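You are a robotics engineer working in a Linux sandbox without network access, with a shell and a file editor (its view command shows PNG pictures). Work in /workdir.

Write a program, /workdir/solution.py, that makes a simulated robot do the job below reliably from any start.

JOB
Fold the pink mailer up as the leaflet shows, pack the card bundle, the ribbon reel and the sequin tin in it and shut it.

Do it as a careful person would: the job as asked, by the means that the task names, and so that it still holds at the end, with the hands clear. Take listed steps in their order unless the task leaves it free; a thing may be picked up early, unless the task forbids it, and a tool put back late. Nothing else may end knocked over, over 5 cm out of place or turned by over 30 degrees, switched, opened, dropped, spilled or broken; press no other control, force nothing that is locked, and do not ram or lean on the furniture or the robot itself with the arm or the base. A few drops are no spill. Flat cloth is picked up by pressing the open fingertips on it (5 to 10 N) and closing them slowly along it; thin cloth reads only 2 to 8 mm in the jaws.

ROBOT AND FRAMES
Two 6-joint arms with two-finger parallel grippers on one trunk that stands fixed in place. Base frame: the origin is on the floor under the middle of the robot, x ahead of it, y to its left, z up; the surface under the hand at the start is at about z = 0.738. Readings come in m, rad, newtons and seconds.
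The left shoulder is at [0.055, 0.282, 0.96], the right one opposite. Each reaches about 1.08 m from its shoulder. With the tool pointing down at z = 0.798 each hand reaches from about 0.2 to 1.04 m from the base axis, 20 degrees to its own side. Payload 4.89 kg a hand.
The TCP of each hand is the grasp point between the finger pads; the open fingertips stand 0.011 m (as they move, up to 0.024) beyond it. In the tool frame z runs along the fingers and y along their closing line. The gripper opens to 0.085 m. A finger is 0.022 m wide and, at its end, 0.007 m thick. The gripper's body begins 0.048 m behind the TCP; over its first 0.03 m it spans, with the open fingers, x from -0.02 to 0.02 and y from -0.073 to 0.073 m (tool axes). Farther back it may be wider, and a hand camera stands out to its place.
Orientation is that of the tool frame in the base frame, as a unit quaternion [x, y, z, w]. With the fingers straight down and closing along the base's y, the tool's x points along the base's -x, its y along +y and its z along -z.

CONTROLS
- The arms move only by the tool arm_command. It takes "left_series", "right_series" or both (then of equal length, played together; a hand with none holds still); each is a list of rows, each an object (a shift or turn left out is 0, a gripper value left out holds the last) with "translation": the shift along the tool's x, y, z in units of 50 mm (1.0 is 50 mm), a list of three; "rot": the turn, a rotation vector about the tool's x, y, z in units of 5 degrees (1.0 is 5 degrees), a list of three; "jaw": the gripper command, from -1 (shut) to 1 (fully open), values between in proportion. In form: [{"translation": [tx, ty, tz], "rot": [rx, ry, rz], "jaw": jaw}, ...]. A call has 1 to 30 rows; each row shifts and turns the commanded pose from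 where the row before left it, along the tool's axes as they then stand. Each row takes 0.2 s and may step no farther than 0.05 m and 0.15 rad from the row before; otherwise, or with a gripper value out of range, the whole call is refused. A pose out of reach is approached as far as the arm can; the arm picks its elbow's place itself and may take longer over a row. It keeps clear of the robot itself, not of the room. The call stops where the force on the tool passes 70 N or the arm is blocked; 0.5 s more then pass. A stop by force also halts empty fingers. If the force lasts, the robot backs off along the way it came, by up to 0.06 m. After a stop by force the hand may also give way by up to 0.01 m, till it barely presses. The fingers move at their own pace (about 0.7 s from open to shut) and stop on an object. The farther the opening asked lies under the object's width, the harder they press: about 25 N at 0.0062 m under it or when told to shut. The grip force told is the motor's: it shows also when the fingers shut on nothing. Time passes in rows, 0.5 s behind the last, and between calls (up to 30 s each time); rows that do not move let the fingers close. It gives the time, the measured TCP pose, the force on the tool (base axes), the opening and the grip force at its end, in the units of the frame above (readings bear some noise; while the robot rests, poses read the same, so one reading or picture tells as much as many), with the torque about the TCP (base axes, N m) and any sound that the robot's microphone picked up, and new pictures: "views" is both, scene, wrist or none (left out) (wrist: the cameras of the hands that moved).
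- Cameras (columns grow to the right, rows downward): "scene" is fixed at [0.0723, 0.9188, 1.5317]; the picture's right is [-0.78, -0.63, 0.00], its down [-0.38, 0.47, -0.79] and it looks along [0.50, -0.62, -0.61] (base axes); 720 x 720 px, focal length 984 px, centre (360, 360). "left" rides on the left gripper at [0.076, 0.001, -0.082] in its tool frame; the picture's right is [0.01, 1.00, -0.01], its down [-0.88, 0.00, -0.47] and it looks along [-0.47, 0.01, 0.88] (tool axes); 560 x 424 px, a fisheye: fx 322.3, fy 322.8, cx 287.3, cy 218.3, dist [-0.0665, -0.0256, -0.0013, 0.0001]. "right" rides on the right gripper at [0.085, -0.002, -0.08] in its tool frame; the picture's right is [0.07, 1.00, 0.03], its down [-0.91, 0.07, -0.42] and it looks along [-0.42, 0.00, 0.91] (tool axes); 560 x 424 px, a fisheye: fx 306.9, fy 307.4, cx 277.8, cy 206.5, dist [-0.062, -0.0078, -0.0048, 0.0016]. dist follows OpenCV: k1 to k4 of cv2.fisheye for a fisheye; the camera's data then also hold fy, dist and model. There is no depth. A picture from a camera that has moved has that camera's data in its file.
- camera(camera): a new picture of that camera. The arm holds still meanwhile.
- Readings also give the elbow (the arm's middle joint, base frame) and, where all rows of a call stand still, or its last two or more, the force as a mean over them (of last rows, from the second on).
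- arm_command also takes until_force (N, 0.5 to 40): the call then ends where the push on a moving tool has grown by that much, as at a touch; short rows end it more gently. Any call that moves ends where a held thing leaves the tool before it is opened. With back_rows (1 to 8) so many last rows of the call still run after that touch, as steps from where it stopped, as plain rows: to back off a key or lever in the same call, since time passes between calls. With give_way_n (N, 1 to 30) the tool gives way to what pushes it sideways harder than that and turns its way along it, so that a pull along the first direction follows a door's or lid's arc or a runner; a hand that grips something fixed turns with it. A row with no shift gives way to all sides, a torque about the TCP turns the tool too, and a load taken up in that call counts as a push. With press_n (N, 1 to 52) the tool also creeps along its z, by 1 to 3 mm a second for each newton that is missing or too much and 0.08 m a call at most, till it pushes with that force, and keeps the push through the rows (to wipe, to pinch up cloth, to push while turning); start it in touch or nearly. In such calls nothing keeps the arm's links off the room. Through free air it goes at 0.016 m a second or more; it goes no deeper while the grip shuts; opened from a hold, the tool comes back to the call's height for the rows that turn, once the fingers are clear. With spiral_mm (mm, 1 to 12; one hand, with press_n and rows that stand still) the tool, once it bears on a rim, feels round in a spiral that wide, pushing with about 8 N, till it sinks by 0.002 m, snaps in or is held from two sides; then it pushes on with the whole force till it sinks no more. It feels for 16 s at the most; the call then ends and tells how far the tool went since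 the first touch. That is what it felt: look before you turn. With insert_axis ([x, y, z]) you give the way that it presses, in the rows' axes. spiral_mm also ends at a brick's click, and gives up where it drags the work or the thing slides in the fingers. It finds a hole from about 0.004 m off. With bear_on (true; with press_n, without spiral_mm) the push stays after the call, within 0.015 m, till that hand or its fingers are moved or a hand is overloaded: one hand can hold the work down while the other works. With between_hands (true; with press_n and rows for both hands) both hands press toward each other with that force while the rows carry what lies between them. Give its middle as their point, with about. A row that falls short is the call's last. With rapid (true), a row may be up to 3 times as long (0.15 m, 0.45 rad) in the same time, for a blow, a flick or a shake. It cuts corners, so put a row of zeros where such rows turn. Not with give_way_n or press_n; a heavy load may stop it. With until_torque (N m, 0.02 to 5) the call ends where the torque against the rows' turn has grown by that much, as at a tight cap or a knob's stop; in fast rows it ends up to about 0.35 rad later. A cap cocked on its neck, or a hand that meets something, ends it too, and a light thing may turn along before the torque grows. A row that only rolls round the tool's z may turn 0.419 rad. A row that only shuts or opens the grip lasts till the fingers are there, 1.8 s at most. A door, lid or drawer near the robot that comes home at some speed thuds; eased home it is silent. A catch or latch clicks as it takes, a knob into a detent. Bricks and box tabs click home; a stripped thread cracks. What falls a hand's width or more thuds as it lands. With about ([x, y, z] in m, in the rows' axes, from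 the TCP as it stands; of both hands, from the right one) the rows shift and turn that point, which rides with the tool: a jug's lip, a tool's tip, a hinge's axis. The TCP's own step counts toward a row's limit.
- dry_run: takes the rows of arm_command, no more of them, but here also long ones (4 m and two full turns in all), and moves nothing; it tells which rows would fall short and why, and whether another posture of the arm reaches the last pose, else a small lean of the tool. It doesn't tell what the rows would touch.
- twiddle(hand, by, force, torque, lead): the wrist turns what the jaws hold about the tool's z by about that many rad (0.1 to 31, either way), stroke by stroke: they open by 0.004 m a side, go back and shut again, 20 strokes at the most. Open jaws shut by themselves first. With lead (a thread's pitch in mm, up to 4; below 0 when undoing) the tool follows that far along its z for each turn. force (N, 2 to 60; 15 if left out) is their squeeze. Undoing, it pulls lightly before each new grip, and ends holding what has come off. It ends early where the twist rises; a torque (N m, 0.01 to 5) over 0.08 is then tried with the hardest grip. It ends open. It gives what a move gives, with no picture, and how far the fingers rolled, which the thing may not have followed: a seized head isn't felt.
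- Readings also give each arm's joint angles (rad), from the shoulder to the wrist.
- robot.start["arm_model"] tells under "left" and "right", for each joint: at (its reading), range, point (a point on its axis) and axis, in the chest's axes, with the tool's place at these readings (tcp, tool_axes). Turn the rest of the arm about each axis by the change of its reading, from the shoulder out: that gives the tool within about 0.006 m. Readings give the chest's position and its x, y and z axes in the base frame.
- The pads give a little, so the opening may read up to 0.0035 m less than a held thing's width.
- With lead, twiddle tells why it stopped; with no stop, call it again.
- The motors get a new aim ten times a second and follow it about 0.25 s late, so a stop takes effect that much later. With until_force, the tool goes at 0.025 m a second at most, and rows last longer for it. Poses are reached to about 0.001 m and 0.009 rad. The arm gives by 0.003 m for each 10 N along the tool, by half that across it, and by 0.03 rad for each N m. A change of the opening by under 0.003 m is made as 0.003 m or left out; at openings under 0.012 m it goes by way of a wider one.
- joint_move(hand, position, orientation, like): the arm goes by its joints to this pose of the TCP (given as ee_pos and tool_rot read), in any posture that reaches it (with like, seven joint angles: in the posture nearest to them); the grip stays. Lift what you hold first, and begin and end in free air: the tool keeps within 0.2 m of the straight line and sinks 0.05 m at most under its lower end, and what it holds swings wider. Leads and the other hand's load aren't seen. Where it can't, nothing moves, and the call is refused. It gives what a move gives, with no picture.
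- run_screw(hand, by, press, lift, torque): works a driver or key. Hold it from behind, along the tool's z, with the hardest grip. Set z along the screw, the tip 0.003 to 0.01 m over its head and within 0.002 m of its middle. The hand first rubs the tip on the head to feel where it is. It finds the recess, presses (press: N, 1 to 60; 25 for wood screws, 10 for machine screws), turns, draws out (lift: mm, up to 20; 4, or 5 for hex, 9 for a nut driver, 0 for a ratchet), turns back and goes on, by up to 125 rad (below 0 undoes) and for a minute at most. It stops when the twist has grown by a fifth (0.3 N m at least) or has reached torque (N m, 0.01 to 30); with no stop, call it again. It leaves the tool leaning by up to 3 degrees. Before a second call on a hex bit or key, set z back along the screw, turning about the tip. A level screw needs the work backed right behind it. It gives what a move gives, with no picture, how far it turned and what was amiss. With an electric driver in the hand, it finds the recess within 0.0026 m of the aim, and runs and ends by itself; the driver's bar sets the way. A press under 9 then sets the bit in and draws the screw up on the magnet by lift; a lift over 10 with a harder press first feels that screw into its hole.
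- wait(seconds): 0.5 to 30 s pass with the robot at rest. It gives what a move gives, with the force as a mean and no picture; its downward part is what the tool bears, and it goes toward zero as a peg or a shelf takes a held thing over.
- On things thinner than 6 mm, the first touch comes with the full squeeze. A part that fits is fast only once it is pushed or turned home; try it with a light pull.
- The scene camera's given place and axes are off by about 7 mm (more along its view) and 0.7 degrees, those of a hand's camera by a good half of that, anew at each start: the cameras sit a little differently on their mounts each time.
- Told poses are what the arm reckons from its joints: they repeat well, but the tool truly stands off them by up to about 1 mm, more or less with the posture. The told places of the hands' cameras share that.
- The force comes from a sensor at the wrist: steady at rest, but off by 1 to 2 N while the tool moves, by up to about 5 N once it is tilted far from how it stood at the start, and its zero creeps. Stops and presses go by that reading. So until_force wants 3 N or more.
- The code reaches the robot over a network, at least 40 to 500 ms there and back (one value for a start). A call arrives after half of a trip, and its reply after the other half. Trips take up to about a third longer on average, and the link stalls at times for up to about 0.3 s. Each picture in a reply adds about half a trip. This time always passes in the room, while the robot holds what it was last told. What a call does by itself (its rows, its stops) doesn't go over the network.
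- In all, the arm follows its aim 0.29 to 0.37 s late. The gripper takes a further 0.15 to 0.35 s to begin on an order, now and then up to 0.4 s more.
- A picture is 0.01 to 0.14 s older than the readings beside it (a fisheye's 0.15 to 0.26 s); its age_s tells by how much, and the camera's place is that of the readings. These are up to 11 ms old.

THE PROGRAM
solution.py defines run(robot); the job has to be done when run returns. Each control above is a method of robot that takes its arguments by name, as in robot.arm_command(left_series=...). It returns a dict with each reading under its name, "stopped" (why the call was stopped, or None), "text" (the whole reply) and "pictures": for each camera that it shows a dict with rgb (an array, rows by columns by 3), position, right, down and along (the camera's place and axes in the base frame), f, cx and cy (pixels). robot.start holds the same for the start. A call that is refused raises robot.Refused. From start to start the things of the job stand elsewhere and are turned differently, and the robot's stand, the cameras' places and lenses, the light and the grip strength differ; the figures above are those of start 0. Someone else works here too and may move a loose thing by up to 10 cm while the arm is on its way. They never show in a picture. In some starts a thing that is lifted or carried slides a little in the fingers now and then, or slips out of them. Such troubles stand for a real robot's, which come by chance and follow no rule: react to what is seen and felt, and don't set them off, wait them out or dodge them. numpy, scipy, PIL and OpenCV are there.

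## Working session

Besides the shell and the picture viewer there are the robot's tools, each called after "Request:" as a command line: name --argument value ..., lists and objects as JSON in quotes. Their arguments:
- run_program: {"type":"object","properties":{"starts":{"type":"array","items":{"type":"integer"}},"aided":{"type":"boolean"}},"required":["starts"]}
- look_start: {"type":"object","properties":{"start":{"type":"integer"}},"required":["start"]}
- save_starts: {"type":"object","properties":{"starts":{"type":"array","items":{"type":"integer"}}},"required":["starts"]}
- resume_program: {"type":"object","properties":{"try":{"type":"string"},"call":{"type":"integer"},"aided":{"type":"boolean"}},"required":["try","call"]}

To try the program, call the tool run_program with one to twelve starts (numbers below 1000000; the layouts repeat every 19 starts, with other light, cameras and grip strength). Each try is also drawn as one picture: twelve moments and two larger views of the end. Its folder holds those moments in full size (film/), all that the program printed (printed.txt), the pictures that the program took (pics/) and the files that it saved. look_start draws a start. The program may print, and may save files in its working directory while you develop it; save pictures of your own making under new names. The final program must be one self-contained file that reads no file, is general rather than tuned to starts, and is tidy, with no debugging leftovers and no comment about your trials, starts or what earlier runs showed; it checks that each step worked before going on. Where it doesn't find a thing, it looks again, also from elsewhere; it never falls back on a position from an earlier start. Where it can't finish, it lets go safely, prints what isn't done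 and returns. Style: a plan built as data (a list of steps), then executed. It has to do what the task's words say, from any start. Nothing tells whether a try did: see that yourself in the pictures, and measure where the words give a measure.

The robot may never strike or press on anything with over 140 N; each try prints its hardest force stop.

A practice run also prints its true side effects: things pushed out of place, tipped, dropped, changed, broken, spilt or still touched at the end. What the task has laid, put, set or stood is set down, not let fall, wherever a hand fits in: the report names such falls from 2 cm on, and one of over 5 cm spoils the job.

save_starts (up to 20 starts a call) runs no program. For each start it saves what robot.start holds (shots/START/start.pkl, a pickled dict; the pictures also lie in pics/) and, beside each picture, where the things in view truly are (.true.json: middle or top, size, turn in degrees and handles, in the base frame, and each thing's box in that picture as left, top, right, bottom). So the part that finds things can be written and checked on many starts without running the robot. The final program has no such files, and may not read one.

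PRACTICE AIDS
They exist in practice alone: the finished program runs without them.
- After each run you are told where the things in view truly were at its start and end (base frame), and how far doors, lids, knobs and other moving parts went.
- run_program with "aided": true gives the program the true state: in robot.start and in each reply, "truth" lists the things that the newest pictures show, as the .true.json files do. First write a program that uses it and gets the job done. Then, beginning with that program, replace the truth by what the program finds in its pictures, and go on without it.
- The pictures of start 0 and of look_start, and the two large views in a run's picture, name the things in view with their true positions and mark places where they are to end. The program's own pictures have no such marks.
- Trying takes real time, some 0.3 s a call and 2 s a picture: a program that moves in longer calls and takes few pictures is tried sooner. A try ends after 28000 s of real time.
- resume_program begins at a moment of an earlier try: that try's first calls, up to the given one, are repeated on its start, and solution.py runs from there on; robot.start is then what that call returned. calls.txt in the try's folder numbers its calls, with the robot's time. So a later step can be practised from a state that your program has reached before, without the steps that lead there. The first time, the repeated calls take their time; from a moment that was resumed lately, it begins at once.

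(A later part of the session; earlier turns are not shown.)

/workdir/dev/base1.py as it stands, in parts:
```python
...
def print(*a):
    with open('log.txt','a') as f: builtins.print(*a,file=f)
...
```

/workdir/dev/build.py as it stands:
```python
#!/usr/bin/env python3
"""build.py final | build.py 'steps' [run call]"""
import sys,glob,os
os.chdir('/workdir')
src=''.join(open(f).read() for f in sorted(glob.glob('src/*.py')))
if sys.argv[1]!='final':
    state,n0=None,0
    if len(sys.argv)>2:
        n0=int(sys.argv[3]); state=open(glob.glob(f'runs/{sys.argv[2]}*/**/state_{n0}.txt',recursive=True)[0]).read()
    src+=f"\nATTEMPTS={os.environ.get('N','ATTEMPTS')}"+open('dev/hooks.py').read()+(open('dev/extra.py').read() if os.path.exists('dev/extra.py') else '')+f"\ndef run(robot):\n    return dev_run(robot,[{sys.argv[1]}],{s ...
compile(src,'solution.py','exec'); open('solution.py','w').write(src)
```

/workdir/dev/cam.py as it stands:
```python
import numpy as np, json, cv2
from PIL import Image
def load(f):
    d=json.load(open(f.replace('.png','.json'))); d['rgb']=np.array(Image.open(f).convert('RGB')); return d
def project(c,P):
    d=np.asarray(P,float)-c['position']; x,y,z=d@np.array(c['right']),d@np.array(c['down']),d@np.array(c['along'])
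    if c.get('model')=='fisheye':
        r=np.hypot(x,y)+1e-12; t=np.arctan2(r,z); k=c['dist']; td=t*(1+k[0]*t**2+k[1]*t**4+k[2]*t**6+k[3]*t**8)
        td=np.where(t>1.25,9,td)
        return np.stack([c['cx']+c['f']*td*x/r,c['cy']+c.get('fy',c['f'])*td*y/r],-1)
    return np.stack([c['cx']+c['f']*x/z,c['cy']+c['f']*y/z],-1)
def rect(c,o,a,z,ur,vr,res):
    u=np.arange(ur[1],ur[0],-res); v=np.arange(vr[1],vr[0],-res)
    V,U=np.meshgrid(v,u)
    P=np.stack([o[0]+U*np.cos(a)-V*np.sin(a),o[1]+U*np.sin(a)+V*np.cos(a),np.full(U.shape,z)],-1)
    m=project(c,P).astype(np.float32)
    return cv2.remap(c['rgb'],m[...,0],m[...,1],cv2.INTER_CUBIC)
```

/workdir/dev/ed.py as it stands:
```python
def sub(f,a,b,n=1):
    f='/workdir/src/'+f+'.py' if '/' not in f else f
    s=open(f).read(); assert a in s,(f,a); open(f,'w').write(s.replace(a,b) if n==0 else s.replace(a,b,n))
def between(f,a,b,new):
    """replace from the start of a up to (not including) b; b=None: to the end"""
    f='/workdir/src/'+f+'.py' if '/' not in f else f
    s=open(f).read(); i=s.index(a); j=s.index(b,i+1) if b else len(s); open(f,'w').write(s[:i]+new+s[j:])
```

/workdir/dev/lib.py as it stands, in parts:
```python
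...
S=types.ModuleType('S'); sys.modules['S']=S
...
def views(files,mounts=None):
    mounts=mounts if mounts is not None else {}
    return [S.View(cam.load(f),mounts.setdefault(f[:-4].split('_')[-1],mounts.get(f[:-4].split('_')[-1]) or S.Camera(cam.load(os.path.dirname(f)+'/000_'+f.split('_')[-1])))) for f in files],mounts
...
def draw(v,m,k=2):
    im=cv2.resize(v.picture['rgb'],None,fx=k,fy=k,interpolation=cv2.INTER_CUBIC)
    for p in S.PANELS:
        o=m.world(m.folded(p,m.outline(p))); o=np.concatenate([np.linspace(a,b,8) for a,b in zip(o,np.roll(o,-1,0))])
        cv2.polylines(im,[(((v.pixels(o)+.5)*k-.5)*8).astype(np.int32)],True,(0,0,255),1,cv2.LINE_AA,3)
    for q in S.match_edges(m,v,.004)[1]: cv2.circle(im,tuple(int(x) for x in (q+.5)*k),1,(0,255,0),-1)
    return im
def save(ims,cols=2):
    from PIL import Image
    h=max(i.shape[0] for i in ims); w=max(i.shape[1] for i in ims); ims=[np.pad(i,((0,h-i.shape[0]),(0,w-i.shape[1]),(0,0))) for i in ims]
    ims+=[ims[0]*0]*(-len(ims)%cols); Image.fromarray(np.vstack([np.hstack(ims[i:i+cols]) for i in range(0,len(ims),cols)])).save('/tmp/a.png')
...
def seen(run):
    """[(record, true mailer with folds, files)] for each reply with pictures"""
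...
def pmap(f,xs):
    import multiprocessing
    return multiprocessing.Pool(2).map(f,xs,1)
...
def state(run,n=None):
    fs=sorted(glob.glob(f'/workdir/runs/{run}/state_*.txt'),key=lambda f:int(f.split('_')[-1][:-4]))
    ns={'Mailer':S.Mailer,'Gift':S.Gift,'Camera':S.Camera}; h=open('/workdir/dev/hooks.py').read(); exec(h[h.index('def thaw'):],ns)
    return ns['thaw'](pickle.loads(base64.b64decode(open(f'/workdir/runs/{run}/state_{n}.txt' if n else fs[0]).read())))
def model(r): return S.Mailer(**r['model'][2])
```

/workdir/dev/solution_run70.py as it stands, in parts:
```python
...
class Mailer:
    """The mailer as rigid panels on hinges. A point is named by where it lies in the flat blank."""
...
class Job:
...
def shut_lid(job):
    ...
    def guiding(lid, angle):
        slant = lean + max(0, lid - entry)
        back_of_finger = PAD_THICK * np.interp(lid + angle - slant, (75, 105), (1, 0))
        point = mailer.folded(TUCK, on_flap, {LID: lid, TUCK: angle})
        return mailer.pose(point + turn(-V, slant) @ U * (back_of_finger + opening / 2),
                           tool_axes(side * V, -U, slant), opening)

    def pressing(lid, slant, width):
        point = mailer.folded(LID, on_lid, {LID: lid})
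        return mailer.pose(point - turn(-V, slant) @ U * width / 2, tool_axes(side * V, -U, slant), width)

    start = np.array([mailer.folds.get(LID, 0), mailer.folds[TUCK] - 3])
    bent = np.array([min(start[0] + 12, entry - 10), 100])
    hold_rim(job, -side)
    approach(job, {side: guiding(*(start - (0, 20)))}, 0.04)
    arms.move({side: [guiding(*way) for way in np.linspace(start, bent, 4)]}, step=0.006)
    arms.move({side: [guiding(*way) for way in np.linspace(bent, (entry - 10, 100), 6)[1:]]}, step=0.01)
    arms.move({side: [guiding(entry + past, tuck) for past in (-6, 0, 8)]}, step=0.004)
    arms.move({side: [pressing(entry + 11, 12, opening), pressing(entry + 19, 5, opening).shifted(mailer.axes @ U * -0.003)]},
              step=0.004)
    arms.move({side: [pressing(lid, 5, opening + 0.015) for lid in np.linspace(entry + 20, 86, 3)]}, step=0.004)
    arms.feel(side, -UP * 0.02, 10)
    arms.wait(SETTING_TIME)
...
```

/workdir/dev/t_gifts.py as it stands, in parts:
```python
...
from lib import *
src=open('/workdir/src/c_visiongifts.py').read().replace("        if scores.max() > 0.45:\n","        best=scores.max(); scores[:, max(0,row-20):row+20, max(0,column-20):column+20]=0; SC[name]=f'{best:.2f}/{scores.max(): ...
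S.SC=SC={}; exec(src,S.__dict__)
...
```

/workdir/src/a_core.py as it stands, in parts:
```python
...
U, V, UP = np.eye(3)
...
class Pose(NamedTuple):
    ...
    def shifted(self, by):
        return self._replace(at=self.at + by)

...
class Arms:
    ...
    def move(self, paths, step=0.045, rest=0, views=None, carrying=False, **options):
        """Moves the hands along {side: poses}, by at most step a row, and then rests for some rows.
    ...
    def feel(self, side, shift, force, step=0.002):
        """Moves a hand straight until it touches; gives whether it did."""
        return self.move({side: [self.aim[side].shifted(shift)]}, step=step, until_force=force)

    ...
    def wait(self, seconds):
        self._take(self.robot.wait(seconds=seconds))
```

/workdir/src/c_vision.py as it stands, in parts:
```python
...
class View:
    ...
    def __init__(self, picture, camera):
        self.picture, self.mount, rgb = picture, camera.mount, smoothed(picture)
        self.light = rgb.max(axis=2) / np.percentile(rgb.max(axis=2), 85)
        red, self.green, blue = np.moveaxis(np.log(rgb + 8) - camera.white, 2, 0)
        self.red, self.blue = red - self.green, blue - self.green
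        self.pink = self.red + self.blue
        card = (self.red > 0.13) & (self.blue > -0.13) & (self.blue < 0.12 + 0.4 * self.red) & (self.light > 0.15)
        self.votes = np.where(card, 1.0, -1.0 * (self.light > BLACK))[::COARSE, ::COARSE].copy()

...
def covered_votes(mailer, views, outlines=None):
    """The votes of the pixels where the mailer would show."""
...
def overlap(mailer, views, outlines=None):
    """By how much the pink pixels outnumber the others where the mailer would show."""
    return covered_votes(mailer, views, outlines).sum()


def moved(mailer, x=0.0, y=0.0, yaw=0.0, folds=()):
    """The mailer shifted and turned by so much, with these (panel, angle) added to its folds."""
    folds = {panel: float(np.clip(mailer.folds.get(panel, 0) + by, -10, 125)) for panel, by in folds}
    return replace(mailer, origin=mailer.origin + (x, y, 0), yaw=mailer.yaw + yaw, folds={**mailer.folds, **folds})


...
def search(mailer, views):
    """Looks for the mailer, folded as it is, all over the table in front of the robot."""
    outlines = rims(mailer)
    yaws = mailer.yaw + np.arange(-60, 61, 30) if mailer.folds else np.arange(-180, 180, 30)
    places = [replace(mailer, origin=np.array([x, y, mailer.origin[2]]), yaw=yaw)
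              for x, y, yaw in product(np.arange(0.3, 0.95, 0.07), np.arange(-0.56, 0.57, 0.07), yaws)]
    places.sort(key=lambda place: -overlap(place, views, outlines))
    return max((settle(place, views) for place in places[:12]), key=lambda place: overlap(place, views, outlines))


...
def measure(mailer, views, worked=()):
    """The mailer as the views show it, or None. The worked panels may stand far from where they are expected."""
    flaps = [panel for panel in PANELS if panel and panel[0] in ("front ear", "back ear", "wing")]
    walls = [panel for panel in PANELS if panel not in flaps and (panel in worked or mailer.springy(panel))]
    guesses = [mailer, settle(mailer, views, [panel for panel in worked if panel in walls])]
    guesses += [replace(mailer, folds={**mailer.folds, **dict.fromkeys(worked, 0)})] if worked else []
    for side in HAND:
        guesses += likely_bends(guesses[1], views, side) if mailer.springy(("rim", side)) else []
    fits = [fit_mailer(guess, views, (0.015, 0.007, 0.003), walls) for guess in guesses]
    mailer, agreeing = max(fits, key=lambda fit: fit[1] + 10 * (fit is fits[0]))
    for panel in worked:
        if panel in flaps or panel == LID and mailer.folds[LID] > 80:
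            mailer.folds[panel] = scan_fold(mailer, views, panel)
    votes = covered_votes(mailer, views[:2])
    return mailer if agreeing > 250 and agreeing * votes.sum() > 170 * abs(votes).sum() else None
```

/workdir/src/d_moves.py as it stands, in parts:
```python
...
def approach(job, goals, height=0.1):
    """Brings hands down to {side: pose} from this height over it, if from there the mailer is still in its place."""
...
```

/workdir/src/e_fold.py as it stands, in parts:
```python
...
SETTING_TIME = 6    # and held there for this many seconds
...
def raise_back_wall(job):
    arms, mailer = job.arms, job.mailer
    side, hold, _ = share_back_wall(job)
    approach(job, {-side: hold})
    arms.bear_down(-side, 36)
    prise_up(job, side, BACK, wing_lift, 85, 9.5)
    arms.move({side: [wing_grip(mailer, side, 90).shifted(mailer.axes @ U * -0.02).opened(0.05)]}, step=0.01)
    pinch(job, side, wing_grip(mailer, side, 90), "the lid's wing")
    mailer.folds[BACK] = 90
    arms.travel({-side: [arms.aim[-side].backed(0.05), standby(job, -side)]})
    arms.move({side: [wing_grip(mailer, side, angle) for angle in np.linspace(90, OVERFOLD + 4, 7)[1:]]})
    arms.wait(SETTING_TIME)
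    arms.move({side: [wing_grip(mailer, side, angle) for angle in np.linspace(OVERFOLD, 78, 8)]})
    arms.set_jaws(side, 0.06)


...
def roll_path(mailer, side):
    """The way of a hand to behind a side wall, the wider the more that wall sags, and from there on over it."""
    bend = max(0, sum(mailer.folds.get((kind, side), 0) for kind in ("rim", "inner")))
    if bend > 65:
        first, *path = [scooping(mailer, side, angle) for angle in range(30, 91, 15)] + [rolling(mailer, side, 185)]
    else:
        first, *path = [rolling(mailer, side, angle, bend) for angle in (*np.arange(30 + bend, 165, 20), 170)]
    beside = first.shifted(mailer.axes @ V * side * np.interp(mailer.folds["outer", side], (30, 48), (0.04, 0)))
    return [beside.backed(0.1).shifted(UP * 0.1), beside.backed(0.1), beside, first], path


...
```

View /tmp/a.png

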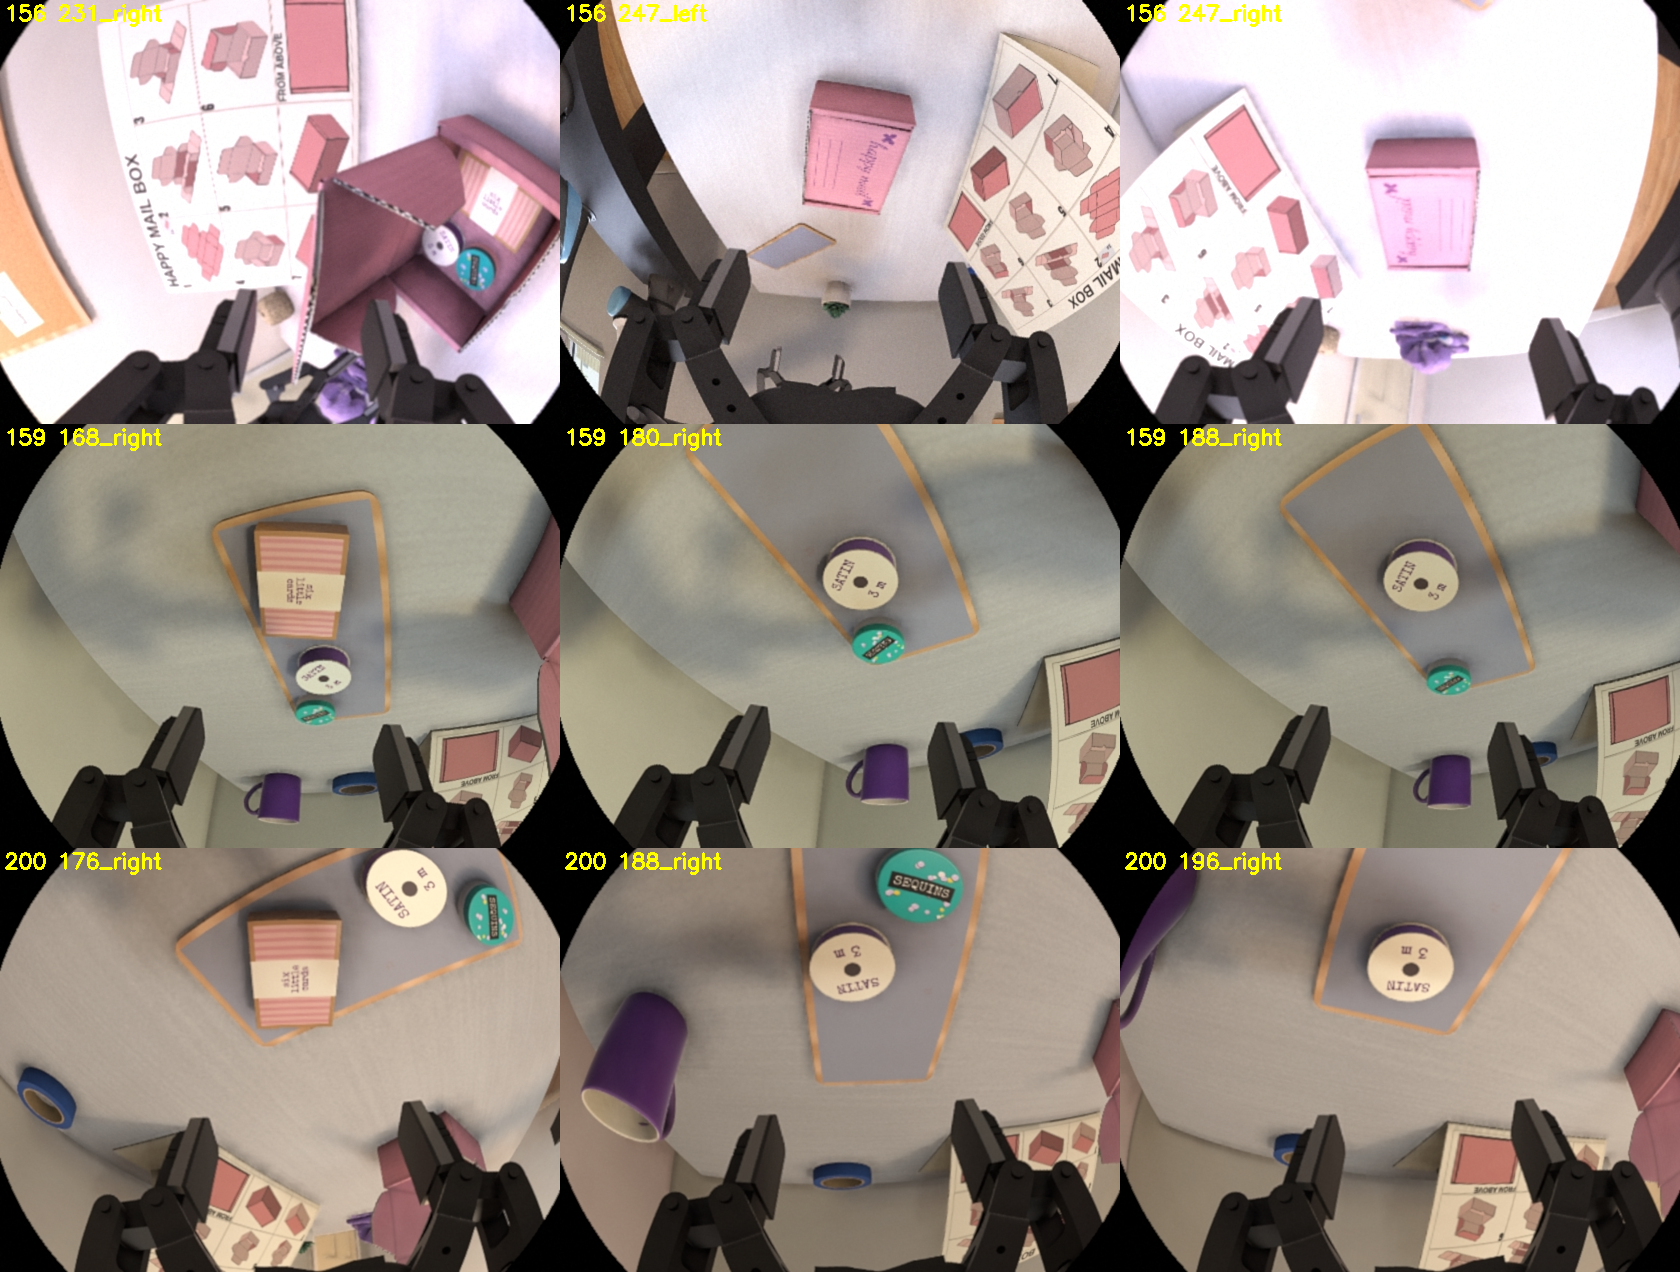

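```bash
cd /workdir && cat > dev/sel.py <<'E'
import sys; sys.path.insert(0,'/workdir/dev')
from lib import *
STEP={s.act.__name__+str(s.args):s for s in S.PLAN}
fit=S.fit_mailer; got=[]
def w(m,vs,*a,**k):
    r=fit(m,vs,*a,**k); v=S.covered_votes(r[0],vs[:2]); got.append((r[1],v.sum()/max(1,abs(v).sum()),v.sum(),dict(r[0].folds),r[0].origin)); return r
S.fit_mailer=w
def one(d):
    run=os.path.basename(d); res=[]
    try: R=seen(run)
    except Exception as e: return []
    for r,tm,files in R:
        if os.path.exists(f'{d}/state_{r["n"]}.txt') and len(files)==3 and r['step'] in STEP:
            worked=[p for p in STEP[r['step']].folds]
            if not worked or 'ear' in r['step'] or 'wing' in r['step']: continue
            st=state(run,r['n']); vs,_=views(files,st['cameras']); got.clear(); S.measure(model(r),vs,worked)
            res.append((run,r['n'],r['step'],worked,tm.folds,tm.origin,list(got)))
    return res
if __name__=='__main__':
    d='/workdir/runs/070_start156/pics/'
    def V(n,cams): return views(sorted(glob.glob(d+f'{n:03d}_*.png')),cams)[0]
    vs,cams=views(sorted(glob.glob(d+'000_*.png')))
    f=S.search(S.Mailer(np.array([.6,0,.738]),0,.196,.121,.07),vs)
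    ids=sorted({int(x.split('/')[-1][:3]) for x in glob.glob(d+'*.png')})
    f,agree=fit(f,vs[:2]+[v for n in ids[5:9] for v in V(n,cams)],(.025,.012,.005,.003),survey=True)
    f.folds={p:90 for p in S.PANELS if p}; f.folds[S.LID]=91; f.yaw=0; f=S.search(f,V(247,cams)); f=fit(f,V(247,cams),(.015,.007,.003))[0]
    for n in (247,261):
        got.clear(); S.measure(f,V(n,cams),[S.LID,S.TUCK]); print(n,[(a,round(q,2),s,round(F[S.LID])) for a,q,s,F,o in got],flush=True)
    ds=[d for p in ('053','059','062') for d in glob.glob(f'/workdir/runs/{p}_*')]
    pickle.dump(sum(pmap(one,ds),[]),open('/tmp/sel.pkl','wb'))
E
time python3 dev/sel.py | sed 's/np.float64//g'
```

```text
247 [(8, (-1.0), (-117.0), 91), (0, (-1.0), (-105.0), 91), (12, (-1.0), (-191.0), 0)]
261 [(8, (-1.0), (-122.0), 91), (5, (-1.0), (-124.0), 91), (9, (-1.0), (-189.0), 0)]
real	5m40.097s
user	10m50.905s
sys	0m0.993s
```

```bash
cd /workdir && cat > dev/sel156.py <<'E'
from sel import *
d='/workdir/runs/070_start156/pics/'
def V(n,cams): return views(sorted(glob.glob(d+f'{n:03d}_*.png')),cams)[0]
vs,cams=views(sorted(glob.glob(d+'000_*.png')))
f=S.search(S.Mailer(np.array([.6,0,.738]),0,.196,.121,.07),vs)
ids=sorted({int(x.split('/')[-1][:3]) for x in glob.glob(d+'*.png')}); print(ids[:12])
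f,agree=fit(f,vs[:2]+[v for n in ids[5:9] for v in V(n,cams)],(.025,.012,.005,.003),survey=True); print(agree,f)
f.folds={p:90 for p in S.PANELS if p}; f.folds.update({S.LID:0,S.TUCK:50}); f.yaw=0; f=S.search(f,V(232,cams)); f,n=fit(f,V(232,cams),(.015,.007,.003),[S.LID,S.TUCK]); print(n,f.origin,f.yaw)
f.folds.update({S.LID:91,S.TUCK:90})
for n in (247,261):
    got.clear(); g=S.measure(f,V(n,cams),[S.LID,S.TUCK]); print(n,g and g.folds[S.LID],[(a,round(q,2),s,round(F[S.LID]),np.round(o,3)) for a,q,s,F,o in got],flush=True)
vs=V(247,cams)
save([draw(v,f,1) for v in vs[:2]]+[cv2.resize(np.dstack([(v.votes*127+127).astype(np.uint8)]*3),None,fx=3,fy=3,interpolation=0) for v in vs[:2]],2)
R=pickle.load(open('/tmp/sel.pkl','rb')); print(len(R))
for run,n,step,worked,T,o,G in R:
    a=max(range(len(G)),key=lambda i:G[i][0]+10*(i==0)); b=max(range(len(G)),key=lambda i:G[i][0]*G[i][1]+10*(i==0))
    if a!=b or a: print(run,n,step,a,b,[round(T.get(p,0)) for p in worked],[(g[0],round(g[1],2),[round(g[3][p]) for p in worked]) for g in G])
E
cd dev && python3 sel156.py | sed 's/np.float64//g' | cut -c1-220
```

```text
[0, 1, 3, 4, 5, 7, 9, 10, 12, 13, 14, 15]
1938 Mailer(origin=array([0.42683178, 0.22088016, 0.73564221]), yaw=(-0.4953240138978985), length=(0.18318421942985774), width=(0.11994486392088893), height=(0.06331165646977863), folds={})
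0 [ 0.86       -0.646       0.73564221] 16.0
247 None [(0, (-1.0), (-97.0), 91, array([ 0.86 , -0.646,  0.736])), (5, (-1.0), (-110.0), 91, array([ 0.825, -0.561,  0.736])), (0, (-1.0), (-141.0), 0, array([ 0.86 , -0.646,  0.736]))]
261 None [(0, (-1.0), (-90.0), 91, array([ 0.86 , -0.646,  0.736])), (0, (-1.0), (-104.0), 91, array([ 0.844, -0.574,  0.736])), (0, (-1.0), (-134.0), 0, array([ 0.86 , -0.646,  0.736]))]
241
053_start50 43 raise_front_wall() 1 1 [0] [(449, (0.94), [84]), (562, (0.94), [0]), (562, (0.94), [0])]
053_start50 56 raise_front_wall() 1 1 [0] [(452, (0.94), [85]), (563, (0.94), [0]), (563, (0.94), [0])]
053_start47 129 raise_side_wall(-1,) 2 0 [53] [(488, (0.96), [64]), (488, (0.96), [84]), (499, (0.83), [2])]
053_start43 220 shut_lid() 1 1 [54, 60] [(244, (0.92), [106, 90]), (391, (0.92), [56, 58]), (149, (0.16), [4, -9])]
053_start43 234 shut_lid() 1 1 [55, 58] [(258, (0.92), [108, 90]), (402, (0.91), [57, 57]), (159, (0.16), [5, -11])]
053_start43 250 shut_lid() 1 1 [55, 58] [(245, (0.93), [107, 90]), (394, (0.92), [57, 56]), (150, (0.19), [7, -13])]
053_start43 264 shut_lid() 1 1 [55, 58] [(250, (0.93), [106, 90]), (392, (0.92), [57, 57]), (151, (0.13), [-3, 16])]
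053_start44 94 raise_side_wall(1,) 1 1 [0] [(575, (0.86), [43]), (629, (0.93), [0]), (629, (0.93), [0])]
053_start44 148 roll_side_wall(-1,) 0 1 [52] [(396, (0.79), [57]), (379, (0.88), [116]), (396, (0.72), [-1])]
053_start44 184 roll_side_wall(-1,) 2 0 [20] [(322, (0.77), [56]), (138, (0.81), [114]), (344, (0.75), [3])]
053_start44 217 roll_side_wall(-1,) 2 2 [14] [(280, (0.73), [12]), (271, (0.73), [5]), (291, (0.74), [9])]
053_start44 250 roll_side_wall(-1,) 1 1 [13] [(242, (0.67), [16]), (256, (0.68), [-27]), (234, (0.67), [13])]
053_start46 116 roll_side_wall(-1,) 1 1 [90] [(442, (0.9), [90]), (513, (0.92), [89]), (395, (0.74), [15])]
059_start64 43 raise_front_wall() 1 2 [0] [(355, (0.93), [46]), (500, (0.94), [0]), (500, (0.94), [0])]
059_start64 156 roll_side_wall(-1,) 1 1 [51] [(346, (0.84), [51]), (581, (0.94), [51]), (358, (0.86), [36]), (553, (0.94), [51]), (551, (0.94), [51]), (554, (0.94), [51]), (541, (0.94), [50])]
059_start55 146 roll_side_wall(-1,) 1 1 [51] [(354, (0.87), [50]), (462, (0.93), [50]), (265, (0.8), [6]), (395, (0.92), [43]), (444, (0.93), [50]), (418, (0.93), [50]), (426, (0.93), [50])]
059_start55 191 roll_side_wall(-1,) 1 1 [51] [(306, (0.84), [50]), (446, (0.93), [50]), (273, (0.8), [10]), (413, (0.93), [50]), (417, (0.93), [51]), (424, (0.93), [50]), (419, (0.93), [50])]
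059_start55 222 roll_side_wall(-1,) 3 3 [44] [(139, (0.7), [64]), (519, (0.95), [40]), (127, (0.66), [14]), (529, (0.95), [40]), (496, (0.95), [40]), (490, (0.94), [40]), (439, (0.95), [40])]
059_start52 156 roll_side_wall(-1,) 3 3 [49] [(210, (0.75), [67]), (570, (0.92), [48]), (193, (0.76), [2]), (596, (0.92), [48]), (594, (0.92), [48]), (565, (0.92), [48]), (569, (0.92), [48])]
059_start52 200 roll_side_wall(-1,) 1 1 [50] [(542, (0.93), [49]), (578, (0.92), [49]), (457, (0.84), [-4]), (568, (0.93), [49]), (567, (0.93), [49]), (565, (0.92), [49]), (568, (0.93), [49])]
059_start52 244 roll_side_wall(-1,) 6 6 [20] [(95, (0.42), [52]), (482, (0.92), [19]), (95, (0.32), [0]), (474, (0.93), [19]), (436, (0.93), [19]), (476, (0.94), [19]), (500, (0.93), [19])]
059_start57 178 roll_side_wall(-1,) 1 0 [52] [(75, (0.48), [41]), (90, (0.47), [46]), (84, (0.4), [12]), (80, (0.45), [47]), (82, (0.45), [43]), (80, (0.45), [42]), (85, (0.42), [44])]
062_start82 124 roll_side_wall(-1,) 1 1 [90] [(646, (0.95), [89]), (659, (0.95), [89]), (549, (0.82), [18])]
062_start76 37 raise_front_wall() 1 1 [0] [(426, (0.94), [43]), (545, (0.93), [0]), (545, (0.93), [0])]
062_start86 51 raise_front_wall() 1 1 [0] [(346, (0.94), [44]), (486, (0.94), [0]), (486, (0.94), [0])]
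062_start86 64 raise_front_wall() 1 1 [0] [(338, (0.93), [45]), (478, (0.93), [0]), (478, (0.93), [0])]
062_start80 213 fold_tuck() 1 1 [49] [(636, (0.69), [48]), (656, (0.69), [51]), (553, (0.67), [28])]
```

View /tmp/a.png

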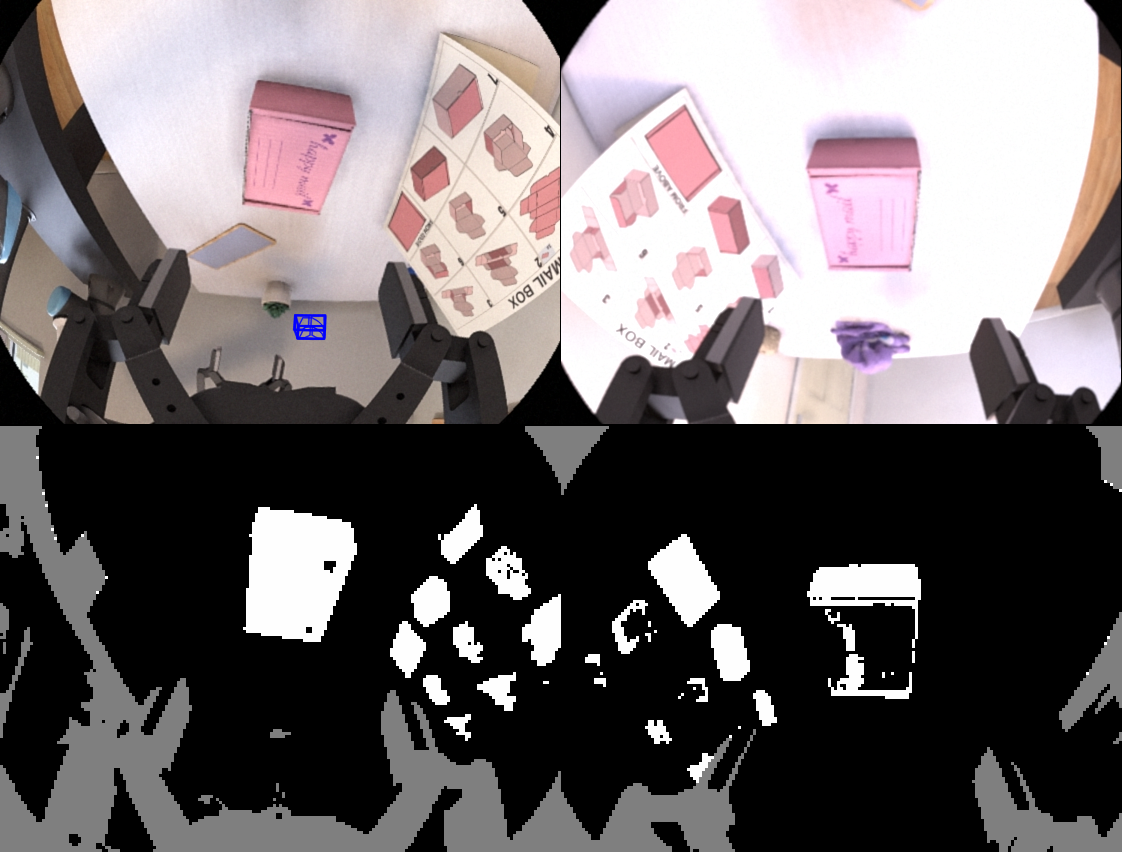

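```bash
cd /workdir && python3 - <<'E'
import sys; sys.path.insert(0,'dev')
from ed import *
sub('c_vision','''    places.sort(key=lambda place: -overlap(place, views, outlines))''','''    places.sort(key=lambda place: -covered_votes(place, views, outlines).clip(-0.4).sum())''')
E
cd dev && sed -i '/^R=pickle/,$d' sel156.py && python3 sel156.py | sed 's/np.float64//g' | cut -c1-260; python3 - <<'E'
from lib import *
d='/workdir/runs/070_start156/pics/'
vs,c=views([d+'247_right.png']); v=vs[0]; print(c['right'].white)
for p in ((320,220),(300,150),(400,200),(300,60),(200,60),(300,300)):
    x,y=p; print(p,v.picture['rgb'][y,x],round(v.red[y,x],2),round(v.blue[y,x],2))
E
```

```text
[0, 1, 3, 4, 5, 7, 9, 10, 12, 13, 14, 15]
1938 Mailer(origin=array([0.42683178, 0.22088016, 0.73564221]), yaw=(-0.4953240138978985), length=(0.18318421942985774), width=(0.11994486392088893), height=(0.06331165646977863), folds={})
448 [0.59707301 0.29854793 0.73564221] 1.4311203326149107
247 None [(338, (0.34), (1000.0), 99, array([0.597, 0.298, 0.736])), (338, (0.34), (1000.0), 99, array([0.597, 0.298, 0.736])), (396, (0.15), (496.0), 19, array([0.597, 0.298, 0.736]))]
261 None [(338, (0.31), (883.0), 97, array([0.597, 0.297, 0.736])), (338, (0.31), (883.0), 97, array([0.597, 0.297, 0.736])), (249, (-0.22), (-1102.0), 0, array([0.596, 0.297, 0.736]))]
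[0.08606744 0.         0.08126497]
(320, 220) [254 206 246] 0.11 0.09
(300, 150) [176 114 134] 0.33 0.08
(400, 200) [255 255 255] -0.09 -0.08
(300, 60) [255 246 255] -0.05 -0.05
(200, 60) [255 255 255] -0.09 -0.08
(300, 300) [255 255 254] -0.09 -0.08
```

```bash
cd /workdir && python3 - <<'E'
import sys; sys.path.insert(0,'dev')
from ed import *
sub('c_vision','''        card = (self.red > 0.13) & (self.blue''','''        washed_out = (rgb[..., 0] > 245) & (rgb[..., 1] < 230) & (self.red > 0.04)
        card = ((self.red > 0.13) | washed_out) & (self.blue''')
sub('c_vision','''def moved(''','''def purity(mailer, views):
    """As overlap, but as a share of the pixels, in the view where that is highest."""
    return max(votes.sum() / (1 + abs(votes).sum()) for votes in (covered_votes(mailer, [view]) for view in views))


def moved(''')
sub('c_vision','key=lambda fit: fit[1] + 10','key=lambda fit: fit[1] * purity(fit[0], views) + 10')
sub('c_vision','''    votes = covered_votes(mailer, views[:2])
    return mailer if agreeing > 250 and agreeing * votes.sum() > 170 * abs(votes).sum() else None
''','''    return mailer if agreeing * min(purity(mailer, views), 0.65) > 160 else None
''')
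E
cd dev && sed -i 's/v=S.covered_votes(r\[0\],vs\[:2\]); got.append((r\[1\],v.sum()\/max(1,abs(v).sum()),v.sum()/got.append((r[1],S.purity(r[0],vs),0/' sel.py && python3 sel156.py | sed 's/np.float64//g' | cut -c1-260 | tail -2; python3 bend.py | tail -9 & 
python3 - <<'E' | sed 's/np.float64//g' | cut -c1-200
from sel import *
ds=[d for p in ('053','059','062') for d in glob.glob(f'/workdir/runs/{p}_*')]
R=sum(pmap(one,ds),[]); sc=[]
for run,n,step,worked,T,o,G in R:
    a=max(range(len(G)),key=lambda i:G[i][0]+10*(i==0)); b=max(range(len(G)),key=lambda i:G[i][0]*G[i][1]+10*(i==0))
    sc.append((round(G[b][0]*min(.65,G[b][1])),run[4:],n))
    if a!=b or max(abs(G[b][3][p]-T.get(p,0)) for p in worked[:1])>12: print(run,n,step,a,b,[round(T.get(p,0)) for p in worked],[(g[0],round(g[1],2),[round(g[3][p]) for p in worked]) for g in G])
print(sorted(sc)[:12])
E
wait
```

```text
247 88.5 [(338, (0.89), 0, 99, array([0.597, 0.298, 0.736])), (338, (0.89), 0, 99, array([0.597, 0.298, 0.736])), (396, (0.6), 0, 19, array([0.597, 0.298, 0.736]))]
261 88.5 [(338, (0.9), 0, 97, array([0.597, 0.297, 0.736])), (338, (0.9), 0, 97, array([0.597, 0.297, 0.736])), (249, (0.13), 0, 0, array([0.596, 0.297, 0.736]))]
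059_start57 178 true [52, 33, 72] ['wall', 'inner', 'outer'] found None None 12.6
059_start57 188 true [45, 33, 72] ['wall', 'inner', 'outer'] found None None 12.5
053_start44 148 true [52, 35, 72] ['inner', 'wall', 'outer'] found [51, 23, 79] [-1. -0.  0.] 13.0
053_start44 184 true [20, 36, 71] ['inner', 'wall'] found [21, 40, 68] [-0. -1.  0.] 13.9
053_start44 217 true [14, 34, 69] ['inner', 'wall'] found [13, 24, 80] [-0. -0.  0.] 14.3
053_start44 250 true [13, 32, 64] ['inner', 'wall'] found [10, 45, 54] [-1. -0.  0.] 14.2
078_start163 152 true [45, 0, 0] ['inner', 'wall'] found [38, 15, 0] [-1.  1.  1.] 11.3
[49, 1, -2]
tipped None
053_start50 241 shut_lid() 0 0 [91, 88] [(603, (0.94), [115, 90]), (603, (0.94), [115, 90]), (575, (0.61), [20, -40])]
053_start47 129 raise_side_wall(-1,) 2 2 [53] [(488, (0.99), [64]), (487, (0.99), [84]), (499, (0.99), [2])]
053_start49 219 shut_lid() 0 0 [91, 89] [(611, (0.9), [120, 90]), (611, (0.9), [120, 90]), (425, (0.19), [5, -6])]
053_start44 184 roll_side_wall(-1,) 2 2 [20] [(322, (0.84), [56]), (138, (0.83), [114]), (344, (0.86), [3])]
053_start44 250 roll_side_wall(-1,) 1 0 [13] [(242, (0.78), [16]), (256, (0.78), [-27]), (234, (0.78), [13])]
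053_start46 219 shut_lid() 0 0 [91, 88] [(510, (0.92), [116, 90]), (510, (0.92), [116, 90]), (387, (0.27), [5, 1])]
059_start66 235 shut_lid() 0 0 [91, 88] [(516, (0.93), [115, 90]), (516, (0.93), [115, 90]), (397, (0.26), [8, -9])]
059_start64 43 raise_front_wall() 1 2 [0] [(355, (0.93), [46]), (500, (0.94), [0]), (500, (0.94), [0])]
059_start53 215 shut_lid() 0 0 [91, 88] [(585, (0.93), [119, 90]), (585, (0.93), [119, 90]), (402, (0.24), [8, -15])]
059_start57 178 roll_side_wall(-1,) 1 0 [52] [(75, (0.59), [41]), (90, (0.57), [46]), (84, (0.49), [12]), (80, (0.56), [47]), (82, (0.57), [43]), (80, (0.57), [42]), (85, (0.55), [44])]
059_start58 242 shut_lid() 0 0 [91, 89] [(584, (0.91), [111, 90]), (584, (0.91), [111, 90]), (430, (0.24), [1, 15])]
059_start51 241 shut_lid() 0 0 [91, 88] [(589, (0.89), [115, 90]), (589, (0.89), [115, 90]), (456, (0.4), [16, -32])]
059_start56 234 shut_lid() 0 0 [91, 88] [(510, (0.92), [114, 90]), (510, (0.92), [114, 90]), (399, (0.18), [-3, -8])]
059_start54 254 shut_lid() 0 0 [91, 88] [(568, (0.88), [116, 90]), (568, (0.88), [116, 90]), (501, (0.36), [20, -37])]
062_start88 217 shut_lid() 0 0 [91, 88] [(577, (0.88), [120, 90]), (577, (0.88), [120, 90]), (383, (0.24), [11, -21])]
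062_start79 222 shut_lid() 0 0 [91, 88] [(560, (0.92), [112, 90]), (560, (0.92), [112, 90]), (482, (0.34), [17, -41])]
062_start93 250 shut_lid() 0 0 [91, 89] [(603, (0.9), [109, 90]), (603, (0.9), [109, 90]), (433, (0.09), [-2, 7])]
062_start83 219 shut_lid() 0 0 [91, 88] [(617, (0.91), [119, 84]), (617, (0.91), [119, 84]), (574, (0.65), [20, 0])]
062_start82 226 shut_lid() 0 0 [91, 88] [(568, (0.91), [116, 90]), (568, (0.91), [116, 90]), (460, (0.27), [8, -1])]
062_start81 229 shut_lid() 0 0 [91, 88] [(589, (0.92), [115, 90]), (589, (0.92), [115, 90]), (414, (0.17), [9, -20])]
062_start76 221 shut_lid() 0 0 [91, 89] [(528, (0.92), [112, 90]), (528, (0.92), [112, 90]), (451, (0.41), [6, 4])]
062_start86 258 shut_lid() 0 0 [91, 88] [(510, (0.91), [111, 90]), (510, (0.91), [111, 90]), (385, (0.23), [8, -20])]
062_start84 233 shut_lid() 0 0 [91, 88] [(585, (0.9), [118, 90]), (585, (0.9), [118, 90]), (512, (0.63), [11, -8])]
062_start80 227 shut_lid() 0 0 [91, 88] [(584, (0.91), [114, 90]), (584, (0.91), [114, 90]), (489, (0.42), [20, -33])]
062_start90 260 shut_lid() 0 0 [91, 88] [(587, (0.91), [113, 90]), (587, (0.91), [113, 90]), (434, (0.29), [14, -19])]
062_start87 222 shut_lid() 0 0 [91, 89] [(508, (0.91), [114, 90]), (508, (0.91), [114, 90]), (366, (0.2), [0, 14])]
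[(44, 'start57', 178), (58, 'start57', 188), (157, 'start44', 250), (189, 'start44', 217), (224, 'start44', 184), (234, 'start48', 104), (236, 'start48', 51), (237, 'start48', 94), (243, 'start48', 30
```

```bash
cd /workdir && python3 - <<'E'
import sys; sys.path.insert(0,'dev')
from ed import *
between('c_vision','def purity(','def moved(','''def purity(mailer, views):
    """The share of pink pixels where the mailer would show."""
    votes = covered_votes(mailer, views)
    return (votes > 0).sum() / (1 + np.count_nonzero(votes))


''')
sub('c_vision','purity(fit[0], views) + 10','purity(fit[0], views[:2]) ** 2 + 10')
sub('c_vision','''    return mailer if agreeing * min(purity(mailer, views), 0.65) > 160 else None
''','''    return mailer if agreeing > (250 if any(purity(mailer, [view]) > 0.8 for view in views) else 350) else None
''')
sub('e_fold','(30, 48), (0.04, 0)','(30, 54), (0.045, 0)')
between('g_lid','''    approach(job, {side: guiding(''','''    arms.wait(SETTING_TIME)
    arms.move({side: [arms.aim[side].shifted(UP * 0.02)]}''','''    if start[0] > 78:
        approach(job, {side: pressing(start[0] - 6, 5, opening + 0.015)}, 0.06)
    else:
        approach(job, {side: guiding(*(start - (0, 20)))}, 0.04)
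        arms.move({side: [guiding(*way) for way in np.linspace(start, bent, 4)]}, step=0.006)
        arms.move({side: [guiding(*way) for way in np.linspace(bent, (entry - 10, 100), 6)[1:]]}, step=0.01)
        arms.move({side: [guiding(entry + past, tuck) for past in (-6, 0, 8)]}, step=0.004)
        arms.move({side: [pressing(entry + 11, 12, opening), pressing(entry + 19, 5, opening).shifted(mailer.axes @ U * -0.003)]},
                  step=0.004)
        arms.move({side: [pressing(lid, 5, opening + 0.015) for lid in np.linspace(entry + 20, 86, 3)]}, step=0.004)
    arms.feel(side, -UP * 0.04, 10)
''')
E
awk 'length>130' src/*.py; python3 dev/build.py '*P(0)'
```

```text
    quarter = [((1, share, 0), U) for share in np.linspace(0.1, 0.8, 7)] + [((share, 1, 0), V) for share in np.linspace(0.5, 0.9, 8)]
        found.update(spot_gifts([name for name in names if name not in found], views, (0.65, 0, table + TRAY + GIFT_HEIGHT), 0.48))
```

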